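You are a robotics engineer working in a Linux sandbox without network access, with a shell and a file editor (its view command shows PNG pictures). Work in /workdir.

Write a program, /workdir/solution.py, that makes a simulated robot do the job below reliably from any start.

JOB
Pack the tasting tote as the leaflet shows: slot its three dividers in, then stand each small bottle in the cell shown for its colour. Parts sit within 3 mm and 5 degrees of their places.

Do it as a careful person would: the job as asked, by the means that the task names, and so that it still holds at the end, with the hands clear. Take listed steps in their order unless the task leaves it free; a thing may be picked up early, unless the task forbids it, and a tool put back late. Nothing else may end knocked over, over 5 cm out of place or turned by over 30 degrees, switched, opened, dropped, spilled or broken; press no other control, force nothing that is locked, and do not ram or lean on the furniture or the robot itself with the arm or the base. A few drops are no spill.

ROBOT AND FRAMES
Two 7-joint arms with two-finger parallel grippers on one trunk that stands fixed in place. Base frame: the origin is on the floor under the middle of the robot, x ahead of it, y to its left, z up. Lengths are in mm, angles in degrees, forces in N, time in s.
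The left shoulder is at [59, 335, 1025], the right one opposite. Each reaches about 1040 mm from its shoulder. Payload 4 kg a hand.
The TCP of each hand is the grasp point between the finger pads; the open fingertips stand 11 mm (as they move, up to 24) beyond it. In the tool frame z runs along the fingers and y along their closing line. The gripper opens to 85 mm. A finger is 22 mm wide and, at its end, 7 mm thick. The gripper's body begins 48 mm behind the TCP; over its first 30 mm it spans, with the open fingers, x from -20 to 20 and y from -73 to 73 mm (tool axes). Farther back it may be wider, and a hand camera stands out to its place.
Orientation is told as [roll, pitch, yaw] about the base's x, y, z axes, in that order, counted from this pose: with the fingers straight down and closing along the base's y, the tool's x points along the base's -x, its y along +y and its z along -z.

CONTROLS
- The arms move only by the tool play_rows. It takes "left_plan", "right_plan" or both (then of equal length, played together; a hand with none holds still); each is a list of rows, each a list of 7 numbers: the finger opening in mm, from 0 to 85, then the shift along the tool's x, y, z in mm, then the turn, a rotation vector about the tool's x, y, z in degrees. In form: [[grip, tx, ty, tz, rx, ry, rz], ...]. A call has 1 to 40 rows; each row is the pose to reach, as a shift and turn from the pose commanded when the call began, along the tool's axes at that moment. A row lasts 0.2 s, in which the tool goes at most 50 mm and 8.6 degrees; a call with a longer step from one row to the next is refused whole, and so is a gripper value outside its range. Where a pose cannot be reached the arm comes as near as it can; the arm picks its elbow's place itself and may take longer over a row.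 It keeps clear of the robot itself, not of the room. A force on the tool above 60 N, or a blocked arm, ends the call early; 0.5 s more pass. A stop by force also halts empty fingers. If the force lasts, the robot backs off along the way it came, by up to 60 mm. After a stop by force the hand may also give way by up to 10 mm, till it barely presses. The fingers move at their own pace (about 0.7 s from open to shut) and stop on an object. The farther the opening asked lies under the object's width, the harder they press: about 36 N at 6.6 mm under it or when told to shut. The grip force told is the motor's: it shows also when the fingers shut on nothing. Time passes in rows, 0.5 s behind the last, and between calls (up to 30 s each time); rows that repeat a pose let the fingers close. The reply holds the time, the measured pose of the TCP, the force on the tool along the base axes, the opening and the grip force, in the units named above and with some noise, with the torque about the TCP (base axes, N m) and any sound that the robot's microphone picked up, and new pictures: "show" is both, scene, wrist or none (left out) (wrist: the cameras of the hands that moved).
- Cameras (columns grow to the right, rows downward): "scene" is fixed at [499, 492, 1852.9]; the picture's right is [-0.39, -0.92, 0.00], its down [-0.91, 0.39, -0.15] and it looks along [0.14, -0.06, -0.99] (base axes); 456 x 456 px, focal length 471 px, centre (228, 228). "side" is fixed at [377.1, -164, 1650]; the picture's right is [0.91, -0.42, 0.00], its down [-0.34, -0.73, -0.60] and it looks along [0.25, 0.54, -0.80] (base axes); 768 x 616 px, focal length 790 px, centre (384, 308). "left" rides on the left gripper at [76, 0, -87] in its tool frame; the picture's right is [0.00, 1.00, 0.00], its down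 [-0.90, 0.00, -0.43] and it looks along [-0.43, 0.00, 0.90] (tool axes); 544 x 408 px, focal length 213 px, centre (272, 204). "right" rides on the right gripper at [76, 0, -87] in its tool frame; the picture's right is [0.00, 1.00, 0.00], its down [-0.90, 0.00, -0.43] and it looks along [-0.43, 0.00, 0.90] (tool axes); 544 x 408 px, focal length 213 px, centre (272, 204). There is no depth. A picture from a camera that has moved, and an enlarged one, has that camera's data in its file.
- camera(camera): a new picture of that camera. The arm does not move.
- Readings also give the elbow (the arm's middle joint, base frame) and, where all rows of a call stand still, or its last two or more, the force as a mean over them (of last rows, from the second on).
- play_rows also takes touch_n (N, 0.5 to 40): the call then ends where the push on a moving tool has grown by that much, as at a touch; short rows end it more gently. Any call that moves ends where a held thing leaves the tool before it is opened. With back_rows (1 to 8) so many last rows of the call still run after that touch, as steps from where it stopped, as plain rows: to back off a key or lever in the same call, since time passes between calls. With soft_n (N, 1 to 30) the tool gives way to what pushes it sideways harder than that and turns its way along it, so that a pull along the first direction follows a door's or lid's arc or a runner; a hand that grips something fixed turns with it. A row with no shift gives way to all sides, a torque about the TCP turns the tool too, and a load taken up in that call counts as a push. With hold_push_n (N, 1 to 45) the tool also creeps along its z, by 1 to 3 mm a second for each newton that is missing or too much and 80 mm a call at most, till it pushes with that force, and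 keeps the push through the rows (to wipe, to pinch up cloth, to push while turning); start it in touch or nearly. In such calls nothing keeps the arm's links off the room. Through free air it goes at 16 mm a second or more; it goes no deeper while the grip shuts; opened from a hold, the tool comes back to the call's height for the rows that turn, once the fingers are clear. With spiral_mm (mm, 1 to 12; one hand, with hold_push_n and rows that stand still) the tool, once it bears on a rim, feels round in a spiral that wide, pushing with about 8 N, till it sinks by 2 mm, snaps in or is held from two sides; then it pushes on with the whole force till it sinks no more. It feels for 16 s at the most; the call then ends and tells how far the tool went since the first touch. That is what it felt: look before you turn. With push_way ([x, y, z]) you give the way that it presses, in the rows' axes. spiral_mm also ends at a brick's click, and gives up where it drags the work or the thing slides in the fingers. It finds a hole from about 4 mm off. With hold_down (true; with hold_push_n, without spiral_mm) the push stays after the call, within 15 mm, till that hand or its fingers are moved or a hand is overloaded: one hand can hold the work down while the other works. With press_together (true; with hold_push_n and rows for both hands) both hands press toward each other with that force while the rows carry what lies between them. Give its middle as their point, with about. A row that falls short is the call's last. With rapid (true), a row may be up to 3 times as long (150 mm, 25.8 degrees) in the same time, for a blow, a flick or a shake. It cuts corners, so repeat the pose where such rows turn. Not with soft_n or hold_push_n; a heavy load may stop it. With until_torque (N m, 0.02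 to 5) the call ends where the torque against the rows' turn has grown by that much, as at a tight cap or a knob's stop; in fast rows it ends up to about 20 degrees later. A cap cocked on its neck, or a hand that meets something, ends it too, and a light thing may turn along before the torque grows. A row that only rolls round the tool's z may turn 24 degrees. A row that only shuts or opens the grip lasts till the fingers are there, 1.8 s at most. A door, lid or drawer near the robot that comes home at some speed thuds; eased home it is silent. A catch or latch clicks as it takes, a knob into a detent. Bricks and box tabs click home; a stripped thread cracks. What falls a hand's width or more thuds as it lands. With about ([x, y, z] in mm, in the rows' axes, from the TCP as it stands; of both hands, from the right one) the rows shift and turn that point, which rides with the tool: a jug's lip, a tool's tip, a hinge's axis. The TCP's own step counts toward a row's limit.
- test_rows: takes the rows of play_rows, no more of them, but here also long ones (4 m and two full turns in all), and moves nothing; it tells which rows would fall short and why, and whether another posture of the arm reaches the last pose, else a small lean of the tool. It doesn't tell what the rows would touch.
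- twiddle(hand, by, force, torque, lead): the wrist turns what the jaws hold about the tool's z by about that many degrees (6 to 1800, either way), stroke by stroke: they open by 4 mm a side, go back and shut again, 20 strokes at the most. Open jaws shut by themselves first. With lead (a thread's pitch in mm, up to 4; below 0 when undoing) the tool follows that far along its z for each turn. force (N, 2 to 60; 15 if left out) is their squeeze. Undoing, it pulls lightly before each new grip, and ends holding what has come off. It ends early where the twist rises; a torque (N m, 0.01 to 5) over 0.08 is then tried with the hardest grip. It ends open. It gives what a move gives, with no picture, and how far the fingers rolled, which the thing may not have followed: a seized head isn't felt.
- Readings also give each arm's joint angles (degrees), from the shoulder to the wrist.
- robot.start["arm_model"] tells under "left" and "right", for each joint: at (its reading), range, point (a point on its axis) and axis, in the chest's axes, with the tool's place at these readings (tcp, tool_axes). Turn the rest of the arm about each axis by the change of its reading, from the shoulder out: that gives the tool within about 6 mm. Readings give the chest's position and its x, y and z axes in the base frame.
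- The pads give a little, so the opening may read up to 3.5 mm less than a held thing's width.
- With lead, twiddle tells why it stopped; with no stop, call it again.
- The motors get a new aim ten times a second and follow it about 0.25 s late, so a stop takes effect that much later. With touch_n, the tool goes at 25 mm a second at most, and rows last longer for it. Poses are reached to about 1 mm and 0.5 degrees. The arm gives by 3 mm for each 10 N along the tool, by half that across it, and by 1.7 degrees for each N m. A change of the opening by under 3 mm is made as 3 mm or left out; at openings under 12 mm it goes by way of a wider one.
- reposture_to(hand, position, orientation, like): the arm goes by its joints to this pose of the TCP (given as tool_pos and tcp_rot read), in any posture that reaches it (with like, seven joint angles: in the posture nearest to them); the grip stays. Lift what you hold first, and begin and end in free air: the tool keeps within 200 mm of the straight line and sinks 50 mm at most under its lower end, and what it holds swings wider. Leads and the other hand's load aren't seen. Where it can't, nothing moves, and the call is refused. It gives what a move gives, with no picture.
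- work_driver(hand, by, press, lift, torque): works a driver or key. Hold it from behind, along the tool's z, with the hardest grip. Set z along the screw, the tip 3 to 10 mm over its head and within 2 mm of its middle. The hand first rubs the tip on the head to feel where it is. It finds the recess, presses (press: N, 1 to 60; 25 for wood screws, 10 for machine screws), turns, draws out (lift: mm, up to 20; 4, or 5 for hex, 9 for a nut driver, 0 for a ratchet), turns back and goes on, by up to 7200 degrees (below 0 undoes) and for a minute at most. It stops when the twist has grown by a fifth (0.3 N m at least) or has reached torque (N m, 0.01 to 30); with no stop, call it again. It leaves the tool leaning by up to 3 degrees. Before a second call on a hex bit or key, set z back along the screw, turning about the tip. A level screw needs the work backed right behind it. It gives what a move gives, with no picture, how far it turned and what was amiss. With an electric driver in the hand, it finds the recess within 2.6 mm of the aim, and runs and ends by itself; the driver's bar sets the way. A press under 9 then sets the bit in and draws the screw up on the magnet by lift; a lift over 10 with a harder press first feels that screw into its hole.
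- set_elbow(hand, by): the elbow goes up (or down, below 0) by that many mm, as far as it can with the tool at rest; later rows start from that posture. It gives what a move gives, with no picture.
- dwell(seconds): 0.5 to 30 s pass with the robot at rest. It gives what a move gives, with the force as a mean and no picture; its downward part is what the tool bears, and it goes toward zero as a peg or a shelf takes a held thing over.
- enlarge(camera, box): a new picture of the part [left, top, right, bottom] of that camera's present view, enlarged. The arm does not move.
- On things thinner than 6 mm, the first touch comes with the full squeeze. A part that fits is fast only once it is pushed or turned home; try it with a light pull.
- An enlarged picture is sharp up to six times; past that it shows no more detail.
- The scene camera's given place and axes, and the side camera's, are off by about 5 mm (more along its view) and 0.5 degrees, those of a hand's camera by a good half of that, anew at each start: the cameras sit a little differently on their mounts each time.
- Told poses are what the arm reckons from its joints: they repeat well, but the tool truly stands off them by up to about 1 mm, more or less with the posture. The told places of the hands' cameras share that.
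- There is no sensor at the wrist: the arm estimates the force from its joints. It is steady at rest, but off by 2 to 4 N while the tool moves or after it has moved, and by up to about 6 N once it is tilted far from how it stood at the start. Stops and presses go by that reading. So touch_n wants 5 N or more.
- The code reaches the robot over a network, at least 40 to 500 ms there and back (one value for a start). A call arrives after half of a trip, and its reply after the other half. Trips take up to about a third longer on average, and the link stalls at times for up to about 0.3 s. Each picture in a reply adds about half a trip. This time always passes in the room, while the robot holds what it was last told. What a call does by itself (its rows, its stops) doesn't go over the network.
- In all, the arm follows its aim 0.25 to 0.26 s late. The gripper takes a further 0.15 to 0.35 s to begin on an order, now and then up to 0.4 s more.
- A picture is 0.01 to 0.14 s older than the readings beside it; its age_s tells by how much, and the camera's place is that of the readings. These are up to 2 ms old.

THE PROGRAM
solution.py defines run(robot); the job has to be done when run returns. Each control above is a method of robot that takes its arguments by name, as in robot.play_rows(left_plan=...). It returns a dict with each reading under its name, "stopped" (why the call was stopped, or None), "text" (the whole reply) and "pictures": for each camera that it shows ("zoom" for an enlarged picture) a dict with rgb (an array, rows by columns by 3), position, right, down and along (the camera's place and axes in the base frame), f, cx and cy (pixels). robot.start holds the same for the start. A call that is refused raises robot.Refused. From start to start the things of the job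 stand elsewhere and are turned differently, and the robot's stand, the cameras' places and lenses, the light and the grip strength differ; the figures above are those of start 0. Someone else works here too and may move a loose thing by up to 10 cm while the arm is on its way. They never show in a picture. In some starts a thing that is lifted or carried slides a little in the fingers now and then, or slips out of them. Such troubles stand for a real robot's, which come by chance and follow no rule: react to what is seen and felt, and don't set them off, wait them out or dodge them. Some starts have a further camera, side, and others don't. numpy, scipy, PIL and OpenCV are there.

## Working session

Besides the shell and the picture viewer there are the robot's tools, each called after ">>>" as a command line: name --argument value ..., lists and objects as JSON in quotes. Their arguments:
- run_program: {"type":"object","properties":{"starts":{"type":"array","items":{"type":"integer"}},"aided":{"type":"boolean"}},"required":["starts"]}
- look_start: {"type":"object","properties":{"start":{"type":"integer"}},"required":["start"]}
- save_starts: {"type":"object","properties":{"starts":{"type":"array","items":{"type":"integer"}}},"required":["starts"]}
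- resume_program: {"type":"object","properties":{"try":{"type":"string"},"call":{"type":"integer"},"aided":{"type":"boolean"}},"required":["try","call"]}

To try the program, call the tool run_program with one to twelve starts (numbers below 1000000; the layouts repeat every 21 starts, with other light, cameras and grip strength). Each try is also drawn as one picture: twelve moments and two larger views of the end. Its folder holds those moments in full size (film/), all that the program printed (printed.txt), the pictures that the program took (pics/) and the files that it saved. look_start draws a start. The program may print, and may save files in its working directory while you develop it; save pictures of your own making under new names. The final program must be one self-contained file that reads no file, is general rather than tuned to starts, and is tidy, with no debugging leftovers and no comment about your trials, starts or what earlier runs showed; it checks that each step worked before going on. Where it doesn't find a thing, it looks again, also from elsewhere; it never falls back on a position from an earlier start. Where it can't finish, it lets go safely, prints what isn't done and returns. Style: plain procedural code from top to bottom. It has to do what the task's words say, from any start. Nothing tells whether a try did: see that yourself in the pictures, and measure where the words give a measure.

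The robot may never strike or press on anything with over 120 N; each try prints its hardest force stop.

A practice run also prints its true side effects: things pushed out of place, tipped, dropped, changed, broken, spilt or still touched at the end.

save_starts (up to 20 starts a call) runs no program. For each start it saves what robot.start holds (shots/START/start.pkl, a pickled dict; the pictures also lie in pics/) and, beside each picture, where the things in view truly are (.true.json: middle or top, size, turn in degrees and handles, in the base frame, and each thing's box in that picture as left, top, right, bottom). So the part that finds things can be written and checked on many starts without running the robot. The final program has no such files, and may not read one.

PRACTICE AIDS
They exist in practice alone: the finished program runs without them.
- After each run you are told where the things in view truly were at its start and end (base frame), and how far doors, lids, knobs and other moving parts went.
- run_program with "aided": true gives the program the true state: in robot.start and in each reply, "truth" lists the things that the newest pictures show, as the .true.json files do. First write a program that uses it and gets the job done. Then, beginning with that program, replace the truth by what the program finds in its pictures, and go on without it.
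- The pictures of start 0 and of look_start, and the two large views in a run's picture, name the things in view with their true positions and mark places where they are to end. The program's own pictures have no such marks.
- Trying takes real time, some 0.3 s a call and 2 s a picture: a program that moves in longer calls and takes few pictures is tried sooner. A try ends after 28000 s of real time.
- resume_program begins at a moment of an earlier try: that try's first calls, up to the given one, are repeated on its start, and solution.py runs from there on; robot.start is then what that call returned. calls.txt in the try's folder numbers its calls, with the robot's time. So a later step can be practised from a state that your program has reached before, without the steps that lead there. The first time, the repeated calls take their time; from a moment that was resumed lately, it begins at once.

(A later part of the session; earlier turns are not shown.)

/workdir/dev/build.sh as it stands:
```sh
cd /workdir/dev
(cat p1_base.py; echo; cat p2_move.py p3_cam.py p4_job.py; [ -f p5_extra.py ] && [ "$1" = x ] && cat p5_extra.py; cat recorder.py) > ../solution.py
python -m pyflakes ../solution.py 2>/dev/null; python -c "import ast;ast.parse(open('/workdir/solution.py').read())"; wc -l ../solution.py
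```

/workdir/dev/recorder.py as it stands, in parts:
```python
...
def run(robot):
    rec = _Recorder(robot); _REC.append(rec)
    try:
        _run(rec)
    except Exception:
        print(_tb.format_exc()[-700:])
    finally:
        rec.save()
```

>>> run_program --starts '[42,43,45,46,47,48,50,51,52,53,54,56]' --aided true

```text
start 42: the program ran to its end; ended at 25 s after 11 calls; force stops 0; side effects: none; picture: runs/014_start42/film.png
truly, at the start (base frame, mm): tasting tote middle [737.0, 382.0, 784.0], turned -89.0 degrees; short divider middle [626.0, 641.0, 798.0], turned -33.0 degrees; short divider middle [602.0, 603.0, 798.0], turned -33.0 degrees; long divider middle [650.0, 679.0, 809.0], turned -33.0 degrees; small elderberry bottle middle [591.0, 373.0, 832.0], turned 7.0 degrees; small gooseberry bottle middle [679.0, 97.0, 832.0], turned -126.0 degrees; small raspberry bottle middle [747.0, 218.0, 832.0], turned -26.0 degrees; small dandelion bottle middle [593.0, 68.0, 832.0], turned 148.0 degrees; small blueberry bottle middle [548.0, 292.0, 832.0], turned 154.0 degrees; small rosehip bottle middle [564.0, 157.0, 832.0], turned 18.0 degrees; divider stand middle [625.0, 640.0, 754.0], turned -123.0 degrees
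truly, at the end (base frame, mm): tasting tote middle [737.0, 382.0, 784.0], turned -89.0 degrees; short divider middle [626.0, 641.0, 798.0], turned -33.0 degrees; short divider middle [602.0, 603.0, 798.0], turned -33.0 degrees; long divider middle [650.0, 679.0, 809.0], turned -33.0 degrees; small elderberry bottle middle [591.0, 373.0, 832.0], turned 7.0 degrees; small gooseberry bottle middle [679.0, 97.0, 832.0], turned -126.0 degrees; small raspberry bottle middle [747.0, 218.0, 832.0], turned -26.0 degrees; small dandelion bottle middle [593.0, 68.0, 832.0], turned 148.0 degrees; small blueberry bottle middle [548.0, 292.0, 832.0], turned 154.0 degrees; small rosehip bottle middle [564.0, 157.0, 832.0], turned 18.0 degrees
                                                                                                      ~~~~~^^^
  File "solution.py", line 1188, in _snap
    out[(t.name, k if t.kind == 'short' else 0)] = (None if t.pose is None else where(t), getattr(t.on, 'name', None), t.seat)
                                                                                ~~~~~^^^
  File "solution.py", line 148, in where
    return thing.pose if thing.on is None else where(thing.on) @ thing.pose
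                                               ~~~~~~~~~~~~~~~~^~~~~~~~~~~~
ValueError: matmul: Input operand 0 does not have enough dimensions (has 0, gufunc core with signature (n?,k),(k,m?)->(n?,m?) requires 1)

start 43: the program ran to its end; ended at 26 s after 11 calls; force stops 0; side effects: none; picture: runs/014_start43/film.png
truly, at the start (base frame, mm): tasting tote middle [777.0, 434.0, 784.0], turned 166.0 degrees; short divider middle [602.0, 683.0, 798.0], turned 30.0 degrees; short divider middle [625.0, 644.0, 798.0], turned 30.0 degrees; long divider middle [580.0, 722.0, 809.0], turned 30.0 degrees; small elderberry bottle middle [601.0, 537.0, 832.0], turned 77.0 degrees; small gooseberry bottle middle [719.0, 258.0, 832.0], turned 69.0 degrees; small raspberry bottle middle [610.0, 81.0, 832.0], turned 25.0 degrees; small dandelion bottle middle [507.0, 56.0, 832.0], turned -176.0 degrees; small blueberry bottle middle [549.0, 215.0, 832.0], turned 111.0 degrees; small rosehip bottle middle [612.0, 442.0, 832.0], turned -165.0 degrees; divider stand middle [603.0, 682.0, 754.0], turned -60.0 degrees
truly, at the end (base frame, mm): tasting tote middle [777.0, 434.0, 784.0], turned 166.0 degrees; short divider middle [602.0, 683.0, 798.0], turned 30.0 degrees; short divider middle [625.0, 644.0, 798.0], turned 30.0 degrees; long divider middle [580.0, 722.0, 809.0], turned 30.0 degrees; small elderberry bottle middle [601.0, 537.0, 832.0], turned 77.0 degrees; small gooseberry bottle middle [719.0, 258.0, 832.0], turned 69.0 degrees; small raspberry bottle middle [610.0, 81.0, 832.0], turned 25.0 degrees; small dandelion bottle middle [507.0, 56.0, 832.0], turned -176.0 degrees; small blueberry bottle middle [549.0, 215.0, 832.0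], turned 111.0 degrees; small rosehip bottle middle [612.0, 442.0, 832.0], turned -165.0 degrees
                                                                                                      ~~~~~^^^
  File "solution.py", line 1188, in _snap
    out[(t.name, k if t.kind == 'short' else 0)] = (None if t.pose is None else where(t), getattr(t.on, 'name', None), t.seat)
                                                                                ~~~~~^^^
  File "solution.py", line 148, in where
    return thing.pose if thing.on is None else where(thing.on) @ thing.pose
                                               ~~~~~~~~~~~~~~~~^~~~~~~~~~~~
ValueError: matmul: Input operand 0 does not have enough dimensions (has 0, gufunc core with signature (n?,k),(k,m?)->(n?,m?) requires 1)

start 45: the program ran to its end; ended at 25 s after 11 calls; force stops 0; side effects: none; picture: runs/014_start45/film.png
truly, at the start (base frame, mm): tasting tote middle [750.0, 389.0, 784.0], turned 121.0 degrees; short divider middle [668.0, 629.0, 798.0], turned 18.0 degrees; short divider middle [682.0, 586.0, 798.0], turned 18.0 degrees; long divider middle [653.0, 672.0, 809.0], turned 18.0 degrees; small elderberry bottle middle [582.0, -93.0, 832.0], turned 77.0 degrees; small gooseberry bottle middle [748.0, 127.0, 832.0], turned 122.0 degrees; small raspberry bottle middle [571.0, 67.0, 832.0], turned 10.0 degrees; small dandelion bottle middle [570.0, 295.0, 832.0], turned 94.0 degrees; small blueberry bottle middle [539.0, 487.0, 832.0], turned 101.0 degrees; small rosehip bottle middle [732.0, -72.0, 832.0], turned -163.0 degrees
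truly, at the end (base frame, mm): tasting tote middle [750.0, 389.0, 784.0], turned 121.0 degrees; short divider middle [668.0, 629.0, 798.0], turned 18.0 degrees; short divider middle [682.0, 586.0, 798.0], turned 18.0 degrees; long divider middle [653.0, 672.0, 809.0], turned 18.0 degrees; small elderberry bottle middle [582.0, -93.0, 832.0], turned 77.0 degrees; small gooseberry bottle middle [748.0, 127.0, 832.0], turned 122.0 degrees; small raspberry bottle middle [571.0, 67.0, 832.0], turned 10.0 degrees; small dandelion bottle middle [570.0, 295.0, 832.0], turned 94.0 degrees; small blueberry bottle middle [539.0, 487.0, 832.0], turned 101.0 degrees; small rosehip bottle middle [732.0, -72.0, 832.0], turned -163.0 degrees
                                                                                                      ~~~~~^^^
  File "solution.py", line 1188, in _snap
    out[(t.name, k if t.kind == 'short' else 0)] = (None if t.pose is None else where(t), getattr(t.on, 'name', None), t.seat)
                                                                                ~~~~~^^^
  File "solution.py", line 148, in where
    return thing.pose if thing.on is None else where(thing.on) @ thing.pose
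                                               ~~~~~~~~~~~~~~~~^~~~~~~~~~~~
ValueError: matmul: Input operand 0 does not have enough dimensions (has 0, gufunc core with signature (n?,k),(k,m?)->(n?,m?) requires 1)

start 46: the program ran to its end; ended at 33 s after 11 calls; force stops 0; side effects: none; picture: runs/014_start46/film.png
truly, at the start (base frame, mm): tasting tote middle [697.0, 365.0, 784.0], turned -93.0 degrees; short divider middle [674.0, 632.0, 798.0], turned 22.0 degrees; short divider middle [691.0, 591.0, 798.0], turned 22.0 degrees; long divider middle [657.0, 674.0, 809.0], turned 22.0 degrees; small elderberry bottle middle [564.0, 382.0, 832.0], turned -145.0 degrees; small gooseberry bottle middle [774.0, 166.0, 832.0], turned -39.0 degrees; small raspberry bottle middle [539.0, 64.0, 832.0], turned -125.0 degrees; small dandelion bottle middle [551.0, 155.0, 832.0], turned -53.0 degrees; small blueberry bottle middle [730.0, 54.0, 832.0], turned -26.0 degrees; small rosehip bottle middle [642.0, 105.0, 832.0], turned -57.0 degrees
truly, at the end (base frame, mm): tasting tote middle [697.0, 365.0, 784.0], turned -93.0 degrees; short divider middle [674.0, 632.0, 798.0], turned 22.0 degrees; short divider middle [691.0, 591.0, 798.0], turned 22.0 degrees; long divider middle [657.0, 674.0, 809.0], turned 22.0 degrees; small elderberry bottle middle [564.0, 382.0, 832.0], turned -145.0 degrees; small gooseberry bottle middle [774.0, 166.0, 832.0], turned -39.0 degrees; small raspberry bottle middle [539.0, 64.0, 832.0], turned -125.0 degrees; small dandelion bottle middle [551.0, 155.0, 832.0], turned -53.0 degrees; small blueberry bottle middle [730.0, 54.0, 832.0], turned -26.0 degrees; small rosehip bottle middle [642.0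, 105.0, 832.0], turned -57.0 degrees
                                                                                                      ~~~~~^^^
  File "solution.py", line 1188, in _snap
    out[(t.name, k if t.kind == 'short' else 0)] = (None if t.pose is None else where(t), getattr(t.on, 'name', None), t.seat)
                                                                                ~~~~~^^^
  File "solution.py", line 148, in where
    return thing.pose if thing.on is None else where(thing.on) @ thing.pose
                                               ~~~~~~~~~~~~~~~~^~~~~~~~~~~~
ValueError: matmul: Input operand 0 does not have enough dimensions (has 0, gufunc core with signature (n?,k),(k,m?)->(n?,m?) requires 1)

start 47: the program ran to its end; ended at 20 s after 11 calls; force stops 0; side effects: none; picture: runs/014_start47/film.png
truly, at the start (base frame, mm): tasting tote middle [711.0, 295.0, 784.0], turned 115.0 degrees; short divider middle [649.0, 528.0, 798.0], turned 3.0 degrees; short divider middle [651.0, 484.0, 798.0], turned 3.0 degrees; long divider middle [647.0, 574.0, 809.0], turned 3.0 degrees; small elderberry bottle middle [655.0, 51.0, 832.0], turned 14.0 degrees; small gooseberry bottle middle [759.0, -44.0, 832.0], turned -58.0 degrees; small raspberry bottle middle [807.0, 97.0, 832.0], turned -115.0 degrees; small dandelion bottle middle [652.0, -95.0, 832.0], turned 158.0 degrees; small blueberry bottle middle [577.0, 87.0, 832.0], turned 178.0 degrees; small rosehip bottle middle [548.0, 262.0, 832.0], turned 6.0 degrees
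truly, at the end (base frame, mm): tasting tote middle [711.0, 295.0, 784.0], turned 115.0 degrees; short divider middle [649.0, 528.0, 798.0], turned 3.0 degrees; short divider middle [651.0, 484.0, 798.0], turned 3.0 degrees; long divider middle [647.0, 574.0, 809.0], turned 3.0 degrees; small elderberry bottle middle [655.0, 51.0, 832.0], turned 14.0 degrees; small gooseberry bottle middle [759.0, -44.0, 832.0], turned -58.0 degrees; small raspberry bottle middle [807.0, 97.0, 832.0], turned -115.0 degrees; small dandelion bottle middle [652.0, -95.0, 832.0], turned 158.0 degrees; small blueberry bottle middle [577.0, 87.0, 832.0], turned 178.0 degrees; small rosehip bottle middle [548.0, 262.0, 832.0], turned 6.0 degrees
                                                                                                      ~~~~~^^^
  File "solution.py", line 1188, in _snap
    out[(t.name, k if t.kind == 'short' else 0)] = (None if t.pose is None else where(t), getattr(t.on, 'name', None), t.seat)
                                                                                ~~~~~^^^
  File "solution.py", line 148, in where
    return thing.pose if thing.on is None else where(thing.on) @ thing.pose
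                                               ~~~~~~~~~~~~~~~~^~~~~~~~~~~~
ValueError: matmul: Input operand 0 does not have enough dimensions (has 0, gufunc core with signature (n?,k),(k,m?)->(n?,m?) requires 1)

start 48: the program ran to its end; ended at 26 s after 11 calls; force stops 0; side effects: none; picture: runs/014_start48/film.png
truly, at the start (base frame, mm): tasting tote middle [708.0, 372.0, 784.0], turned -103.0 degrees; short divider middle [671.0, 634.0, 798.0], turned 0.0 degrees; short divider middle [671.0, 589.0, 798.0], turned 0.0 degrees; long divider middle [671.0, 679.0, 809.0], turned 0.0 degrees; small elderberry bottle middle [556.0, 409.0, 832.0], turned -78.0 degrees; small gooseberry bottle middle [735.0, 168.0, 832.0], turned 111.0 degrees; small raspberry bottle middle [530.0, -2.0, 832.0], turned -98.0 degrees; small dandelion bottle middle [702.0, -63.0, 832.0], turned 159.0 degrees; small blueberry bottle middle [630.0, 154.0, 832.0], turned 133.0 degrees; small rosehip bottle middle [790.0, 32.0, 832.0], turned 0.0 degrees; divider stand middle [671.0, 632.0, 754.0], turned -90.0 degrees
truly, at the end (base frame, mm): tasting tote middle [708.0, 372.0, 784.0], turned -103.0 degrees; short divider middle [671.0, 634.0, 798.0], turned 0.0 degrees; short divider middle [671.0, 589.0, 798.0], turned 0.0 degrees; long divider middle [671.0, 679.0, 809.0], turned 0.0 degrees; small elderberry bottle middle [556.0, 409.0, 832.0], turned -78.0 degrees; small gooseberry bottle middle [735.0, 168.0, 832.0], turned 111.0 degrees; small raspberry bottle middle [530.0, -2.0, 832.0], turned -98.0 degrees; small dandelion bottle middle [702.0, -63.0, 832.0], turned 159.0 degrees; small blueberry bottle middle [630.0, 154.0, 832.0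], turned 133.0 degrees; small rosehip bottle middle [790.0, 32.0, 832.0], turned 0.0 degrees
                                                                                                      ~~~~~^^^
  File "solution.py", line 1188, in _snap
    out[(t.name, k if t.kind == 'short' else 0)] = (None if t.pose is None else where(t), getattr(t.on, 'name', None), t.seat)
                                                                                ~~~~~^^^
  File "solution.py", line 148, in where
    return thing.pose if thing.on is None else where(thing.on) @ thing.pose
                                               ~~~~~~~~~~~~~~~~^~~~~~~~~~~~
ValueError: matmul: Input operand 0 does not have enough dimensions (has 0, gufunc core with signature (n?,k),(k,m?)->(n?,m?) requires 1)

start 50: the program ran to its end; ended at 33 s after 11 calls; force stops 0; side effects: none; picture: runs/014_start50/film.png
truly, at the start (base frame, mm): tasting tote middle [716.0, 271.0, 784.0], turned -177.0 degrees; short divider middle [619.0, 507.0, 798.0], turned -27.0 degrees; short divider middle [598.0, 467.0, 798.0], turned -27.0 degrees; long divider middle [639.0, 547.0, 809.0], turned -27.0 degrees; small elderberry bottle middle [757.0, 144.0, 832.0], turned -161.0 degrees; small gooseberry bottle middle [623.0, -37.0, 832.0], turned -1.0 degrees; small raspberry bottle middle [623.0, 120.0, 832.0], turned -145.0 degrees; small dandelion bottle middle [535.0, -7.0, 832.0], turned 151.0 degrees; small blueberry bottle middle [562.0, 300.0, 832.0], turned -165.0 degrees; small rosehip bottle middle [707.0, 25.0, 832.0], turned 35.0 degrees; divider stand middle [618.0, 505.0, 754.0], turned -117.0 degrees
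truly, at the end (base frame, mm): tasting tote middle [716.0, 271.0, 784.0], turned -177.0 degrees; short divider middle [619.0, 507.0, 798.0], turned -27.0 degrees; short divider middle [598.0, 467.0, 798.0], turned -27.0 degrees; long divider middle [639.0, 547.0, 809.0], turned -27.0 degrees; small elderberry bottle middle [757.0, 144.0, 832.0], turned -161.0 degrees; small gooseberry bottle middle [623.0, -37.0, 832.0], turned -1.0 degrees; small raspberry bottle middle [623.0, 120.0, 832.0], turned -145.0 degrees; small dandelion bottle middle [535.0, -7.0, 832.0], turned 151.0 degrees; small blueberry bottle middle [562.0, 300.0, 832.0], turned -165.0 degrees; small rosehip bottle middle [707.0, 25.0, 832.0], turned 35.0 degrees
                                                                                                      ~~~~~^^^
  File "solution.py", line 1188, in _snap
    out[(t.name, k if t.kind == 'short' else 0)] = (None if t.pose is None else where(t), getattr(t.on, 'name', None), t.seat)
                                                                                ~~~~~^^^
  File "solution.py", line 148, in where
    return thing.pose if thing.on is None else where(thing.on) @ thing.pose
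                                               ~~~~~~~~~~~~~~~~^~~~~~~~~~~~
ValueError: matmul: Input operand 0 does not have enough dimensions (has 0, gufunc core with signature (n?,k),(k,m?)->(n?,m?) requires 1)

start 51: the program ran to its end; ended at 24 s after 11 calls; force stops 0; side effects: none; picture: runs/014_start51/film.png
truly, at the start (base frame, mm): tasting tote middle [715.0, 484.0, 784.0], turned 66.0 degrees; short divider middle [611.0, 710.0, 798.0], turned 23.0 degrees; short divider middle [629.0, 669.0, 798.0], turned 23.0 degrees; long divider middle [593.0, 752.0, 809.0], turned 23.0 degrees; small elderberry bottle middle [753.0, 258.0, 832.0], turned -16.0 degrees; small gooseberry bottle middle [642.0, 121.0, 832.0], turned -42.0 degrees; small raspberry bottle middle [552.0, 402.0, 832.0], turned -162.0 degrees; small dandelion bottle middle [589.0, -17.0, 832.0], turned 13.0 degrees; small blueberry bottle middle [520.0, 501.0, 832.0], turned 127.0 degrees; small rosehip bottle middle [599.0, 220.0, 832.0], turned -130.0 degrees; divider stand middle [611.0, 709.0, 754.0], turned -67.0 degrees
truly, at the end (base frame, mm): tasting tote middle [715.0, 484.0, 784.0], turned 66.0 degrees; short divider middle [611.0, 710.0, 798.0], turned 23.0 degrees; short divider middle [629.0, 669.0, 798.0], turned 23.0 degrees; long divider middle [593.0, 752.0, 809.0], turned 23.0 degrees; small elderberry bottle middle [753.0, 258.0, 832.0], turned -16.0 degrees; small gooseberry bottle middle [642.0, 121.0, 832.0], turned -42.0 degrees; small raspberry bottle middle [552.0, 402.0, 832.0], turned -162.0 degrees; small dandelion bottle middle [589.0, -17.0, 832.0], turned 13.0 degrees; small blueberry bottle middle [520.0, 501.0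, 832.0], turned 127.0 degrees; small rosehip bottle middle [599.0, 220.0, 832.0], turned -130.0 degrees
                                                                                                      ~~~~~^^^
  File "solution.py", line 1188, in _snap
    out[(t.name, k if t.kind == 'short' else 0)] = (None if t.pose is None else where(t), getattr(t.on, 'name', None), t.seat)
                                                                                ~~~~~^^^
  File "solution.py", line 148, in where
    return thing.pose if thing.on is None else where(thing.on) @ thing.pose
                                               ~~~~~~~~~~~~~~~~^~~~~~~~~~~~
ValueError: matmul: Input operand 0 does not have enough dimensions (has 0, gufunc core with signature (n?,k),(k,m?)->(n?,m?) requires 1)

start 52: the program ran to its end; ended at 27 s after 11 calls; force stops 0; side effects: none; picture: runs/014_start52/film.png
truly, at the start (base frame, mm): tasting tote middle [668.0, 483.0, 784.0], turned 168.0 degrees; short divider middle [599.0, 676.0, 798.0], turned 5.0 degrees; short divider middle [603.0, 631.0, 798.0], turned 5.0 degrees; long divider middle [595.0, 721.0, 809.0], turned 5.0 degrees; small elderberry bottle middle [603.0, 64.0, 832.0], turned -79.0 degrees; small gooseberry bottle middle [562.0, -27.0, 832.0], turned -92.0 degrees; small raspberry bottle middle [662.0, 322.0, 832.0], turned -125.0 degrees; small dandelion bottle middle [558.0, 324.0, 832.0], turned 119.0 degrees; small blueberry bottle middle [614.0, 216.0, 832.0], turned -66.0 degrees; small rosehip bottle middle [728.0, 62.0, 832.0], turned 38.0 degrees; divider stand middle [599.0, 675.0, 754.0], turned -85.0 degrees
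truly, at the end (base frame, mm): tasting tote middle [668.0, 483.0, 784.0], turned 168.0 degrees; short divider middle [599.0, 676.0, 798.0], turned 5.0 degrees; short divider middle [603.0, 631.0, 798.0], turned 5.0 degrees; long divider middle [595.0, 721.0, 809.0], turned 5.0 degrees; small elderberry bottle middle [603.0, 64.0, 832.0], turned -79.0 degrees; small gooseberry bottle middle [562.0, -27.0, 832.0], turned -92.0 degrees; small raspberry bottle middle [662.0, 322.0, 832.0], turned -125.0 degrees; small dandelion bottle middle [558.0, 324.0, 832.0], turned 119.0 degrees; small blueberry bottle middle [614.0, 216.0, 832.0], turned -66.0 degrees; small rosehip bottle middle [728.0, 62.0, 832.0], turned 38.0 degrees
                                                                                                      ~~~~~^^^
  File "solution.py", line 1188, in _snap
    out[(t.name, k if t.kind == 'short' else 0)] = (None if t.pose is None else where(t), getattr(t.on, 'name', None), t.seat)
                                                                                ~~~~~^^^
  File "solution.py", line 148, in where
    return thing.pose if thing.on is None else where(thing.on) @ thing.pose
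                                               ~~~~~~~~~~~~~~~~^~~~~~~~~~~~
ValueError: matmul: Input operand 0 does not have enough dimensions (has 0, gufunc core with signature (n?,k),(k,m?)->(n?,m?) requires 1)

start 53: the program ran to its end; ended at 24 s after 11 calls; force stops 0; side effects: none; picture: runs/014_start53/film.png
truly, at the start (base frame, mm): tasting tote middle [706.0, 382.0, 784.0], turned -83.0 degrees; short divider middle [666.0, 616.0, 798.0], turned -27.0 degrees; short divider middle [646.0, 576.0, 798.0], turned -27.0 degrees; long divider middle [686.0, 657.0, 809.0], turned -27.0 degrees; small elderberry bottle middle [691.0, 204.0, 832.0], turned -157.0 degrees; small gooseberry bottle middle [515.0, 161.0, 832.0], turned -38.0 degrees; small raspberry bottle middle [636.0, 45.0, 832.0], turned -69.0 degrees; small dandelion bottle middle [568.0, -88.0, 832.0], turned 3.0 degrees; small blueberry bottle middle [807.0, 74.0, 832.0], turned -72.0 degrees; small rosehip bottle middle [518.0, 460.0, 832.0], turned 64.0 degrees; divider stand middle [665.0, 615.0, 754.0], turned -117.0 degrees
truly, at the end (base frame, mm): tasting tote middle [706.0, 382.0, 784.0], turned -83.0 degrees; short divider middle [666.0, 616.0, 798.0], turned -27.0 degrees; short divider middle [646.0, 576.0, 798.0], turned -27.0 degrees; long divider middle [686.0, 657.0, 809.0], turned -27.0 degrees; small elderberry bottle middle [691.0, 204.0, 832.0], turned -157.0 degrees; small gooseberry bottle middle [515.0, 161.0, 832.0], turned -38.0 degrees; small raspberry bottle middle [636.0, 45.0, 832.0], turned -69.0 degrees; small dandelion bottle middle [568.0, -88.0, 832.0], turned 3.0 degrees; small blueberry bottle middle [807.0,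 74.0, 832.0], turned -72.0 degrees; small rosehip bottle middle [518.0, 460.0, 832.0], turned 64.0 degrees
                                                                                                      ~~~~~^^^
  File "solution.py", line 1188, in _snap
    out[(t.name, k if t.kind == 'short' else 0)] = (None if t.pose is None else where(t), getattr(t.on, 'name', None), t.seat)
                                                                                ~~~~~^^^
  File "solution.py", line 148, in where
    return thing.pose if thing.on is None else where(thing.on) @ thing.pose
                                               ~~~~~~~~~~~~~~~~^~~~~~~~~~~~
ValueError: matmul: Input operand 0 does not have enough dimensions (has 0, gufunc core with signature (n?,k),(k,m?)->(n?,m?) requires 1)

start 54: the program ran to its end; ended at 26 s after 11 calls; force stops 0; side effects: none; picture: runs/014_start54/film.png
truly, at the start (base frame, mm): tasting tote middle [742.0, 414.0, 784.0], turned 93.0 degrees; short divider middle [616.0, 624.0, 798.0], turned -18.0 degrees; short divider middle [602.0, 582.0, 798.0], turned -18.0 degrees; long divider middle [630.0, 667.0, 809.0], turned -18.0 degrees; small elderberry bottle middle [612.0, -35.0, 832.0], turned -164.0 degrees; small gooseberry bottle middle [749.0, -84.0, 832.0], turned -1.0 degrees; small raspberry bottle middle [575.0, 51.0, 832.0], turned 156.0 degrees; small dandelion bottle middle [645.0, 184.0, 832.0], turned 100.0 degrees; small blueberry bottle middle [532.0, 256.0, 832.0], turned 16.0 degrees; small rosehip bottle middle [614.0, 418.0, 832.0], turned -21.0 degrees; divider stand middle [615.0, 623.0, 754.0], turned -108.0 degrees
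truly, at the end (base frame, mm): tasting tote middle [742.0, 414.0, 784.0], turned 93.0 degrees; short divider middle [616.0, 624.0, 798.0], turned -18.0 degrees; short divider middle [602.0, 582.0, 798.0], turned -18.0 degrees; long divider middle [630.0, 667.0, 809.0], turned -18.0 degrees; small elderberry bottle middle [612.0, -35.0, 832.0], turned -164.0 degrees; small gooseberry bottle middle [749.0, -84.0, 832.0], turned -1.0 degrees; small raspberry bottle middle [575.0, 51.0, 832.0], turned 156.0 degrees; small dandelion bottle middle [645.0, 184.0, 832.0], turned 100.0 degrees; small blueberry bottle middle [532.0, 256.0, 832.0], turned 16.0 degrees; small rosehip bottle middle [614.0, 418.0, 832.0], turned -21.0 degrees
                                                                                                      ~~~~~^^^
  File "solution.py", line 1188, in _snap
    out[(t.name, k if t.kind == 'short' else 0)] = (None if t.pose is None else where(t), getattr(t.on, 'name', None), t.seat)
                                                                                ~~~~~^^^
  File "solution.py", line 148, in where
    return thing.pose if thing.on is None else where(thing.on) @ thing.pose
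                                               ~~~~~~~~~~~~~~~~^~~~~~~~~~~~
ValueError: matmul: Input operand 0 does not have enough dimensions (has 0, gufunc core with signature (n?,k),(k,m?)->(n?,m?) requires 1)

start 56: the program ran to its end; ended at 32 s after 11 calls; force stops 0; side effects: none; picture: runs/014_start56/film.png
truly, at the start (base frame, mm): tasting tote middle [673.0, 373.0, 784.0], turned -3.0 degrees; short divider middle [602.0, 528.0, 798.0], turned 6.0 degrees; short divider middle [607.0, 484.0, 798.0], turned 6.0 degrees; long divider middle [597.0, 573.0, 809.0], turned 6.0 degrees; small elderberry bottle middle [616.0, 182.0, 832.0], turned 111.0 degrees; small gooseberry bottle middle [583.0, 16.0, 832.0], turned 78.0 degrees; small raspberry bottle middle [685.0, -70.0, 832.0], turned 102.0 degrees; small dandelion bottle middle [673.0, 97.0, 832.0], turned 150.0 degrees; small blueberry bottle middle [534.0, 138.0, 832.0], turned 0.0 degrees; small rosehip bottle middle [534.0, -112.0, 832.0], turned -76.0 degrees; divider stand middle [602.0, 527.0, 754.0], turned -84.0 degrees
truly, at the end (base frame, mm): tasting tote middle [673.0, 373.0, 784.0], turned -3.0 degrees; short divider middle [602.0, 528.0, 798.0], turned 6.0 degrees; short divider middle [607.0, 484.0, 798.0], turned 6.0 degrees; long divider middle [597.0, 573.0, 809.0], turned 6.0 degrees; small elderberry bottle middle [616.0, 182.0, 832.0], turned 111.0 degrees; small gooseberry bottle middle [583.0, 16.0, 832.0], turned 78.0 degrees; small raspberry bottle middle [685.0, -70.0, 832.0], turned 102.0 degrees; small dandelion bottle middle [673.0, 97.0, 832.0], turned 150.0 degrees; small blueberry bottle middle [534.0, 138.0, 832.0], turned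 0.0 degrees; small rosehip bottle middle [534.0, -112.0, 832.0], turned -76.0 degrees
                                                                                                      ~~~~~^^^
  File "solution.py", line 1188, in _snap
    out[(t.name, k if t.kind == 'short' else 0)] = (None if t.pose is None else where(t), getattr(t.on, 'name', None), t.seat)
                                                                                ~~~~~^^^
  File "solution.py", line 148, in where
    return thing.pose if thing.on is None else where(thing.on) @ thing.pose
                                               ~~~~~~~~~~~~~~~~^~~~~~~~~~~~
ValueError: matmul: Input operand 0 does not have enough dimensions (has 0, gufunc core with signature (n?,k),(k,m?)->(n?,m?) requires 1)
```

```bash
cd /workdir/dev; sed -i 's/(None if t.pose is None else where(t), /(None if t.pose is None or (t.on is not None and t.on.pose is None) else where(t), /; s/print(_tb.format_exc()\[-700:\])/print(_tb.format_exc()[-330:])/' recorder.py; rm -rf ../runs/014_*; sh build.sh
```

```text
1220 ../solution.py
```

>>> run_program --starts '[43]' --aided true

```text
start 43: the program ran to its end; ended at 404 s after 218 calls; force stops 0; side effects: none; picture: runs/015_start43/film.png
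truly, at the start (base frame, mm): tasting tote middle [777.0, 434.0, 784.0], turned 166.0 degrees; short divider middle [602.0, 683.0, 798.0], turned 30.0 degrees; short divider middle [625.0, 644.0, 798.0], turned 30.0 degrees; long divider middle [580.0, 722.0, 809.0], turned 30.0 degrees; small elderberry bottle middle [601.0, 537.0, 832.0], turned 77.0 degrees; small gooseberry bottle middle [719.0, 258.0, 832.0], turned 69.0 degrees; small raspberry bottle middle [610.0, 81.0, 832.0], turned 25.0 degrees; small dandelion bottle middle [507.0, 56.0, 832.0], turned -176.0 degrees; small blueberry bottle middle [549.0, 215.0, 832.0], turned 111.0 degrees; small rosehip bottle middle [612.0, 442.0, 832.0], turned -165.0 degrees; divider stand middle [603.0, 682.0, 754.0], turned -60.0 degrees
truly, at the end (base frame, mm): tasting tote middle [778.0, 434.0, 784.0], turned 166.0 degrees; short divider middle [751.0, 440.0, 798.0], turned 76.0 degrees; short divider middle [806.0, 426.0, 798.0], turned 76.0 degrees; long divider middle [778.0, 433.0, 809.0], turned -14.0 degrees; small elderberry bottle middle [826.0, 390.0, 840.0], turned 61.0 degrees; small gooseberry bottle middle [771.0, 405.0, 840.0], turned 81.0 degrees; small raspberry bottle middle [716.0, 419.0, 840.0], turned 56.0 degrees; small dandelion bottle middle [840.0, 447.0, 840.0], turned -136.0 degrees; small blueberry bottle middle [784.0, 459.0, 840.0], turned 135.0 degrees; small rosehip bottle middle [730.0, 473.0, 840.0], turned 166.0 degrees; divider stand middle [601.0, 685.0, 754.0], turned -61.0 degrees; leaflet middle [1044.0, 386.0, 873.0], turned -96.0 degrees
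The tote is packed.
```

```bash
cd /workdir/dev; python score.py 15 | grep -v "force on the tool changed" | cut -c1-200; sh build.sh x
```

```text
43 worst 2.3 ok stan 0.63 tote 0.95 held 0.68 seat 0.82 slid []
     11 found tote 0.69
     11 found divider stand 0.74
     11 found red bottle 0.91
     11 found orange bottle 0.84
     11 found yellow bottle 0.91
     11 found green bottle 0.93
     11 found blue bottle 0.89
     11 found purple bottle 0.84
     23 follow divider stand 0.59 0.71 [-1.8  4.6  0.   0.   0.  -0.4]
     23 follow purple bottle 0.58 0.79 [-5.7  9.1  0.   0.   0.   0. ]
     45 follow divider stand 0.64 0.66 [-1.2  3.4  0.  -0.   0.  -1.1]
     67 follow tote 0.68 0.75 [-6.1  5.   0.1  0.  -0.  -2.1]
     89 follow divider stand 0.59 0.6 [-106.5   25.1    0.    -0.    -0.   -27.4]
     89 follow purple bottle 0.7 0.78 [-0.8 -6.3  0.   0.   0.   0. ]
     111 follow divider stand 0.6 0.65 [-105.    45.2   -0.    -0.    -0.   -29. ]
     155 follow divider stand 0.51 0.68 [-67.4  18.9   0.   -0.   -0.  -45.3]
     155 moved divider stand 0.51 0.68 [-67.4  18.9   0.   -0.   -0.  -45.3]
     199 follow divider stand 0.47 0.66 [-21.7 -19.9   0.    0.    0.   25.5]
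     199 moved divider stand 0.47 0.66 [-21.7 -19.9   0.    0.    0.   25.5]
1253 ../solution.py
```

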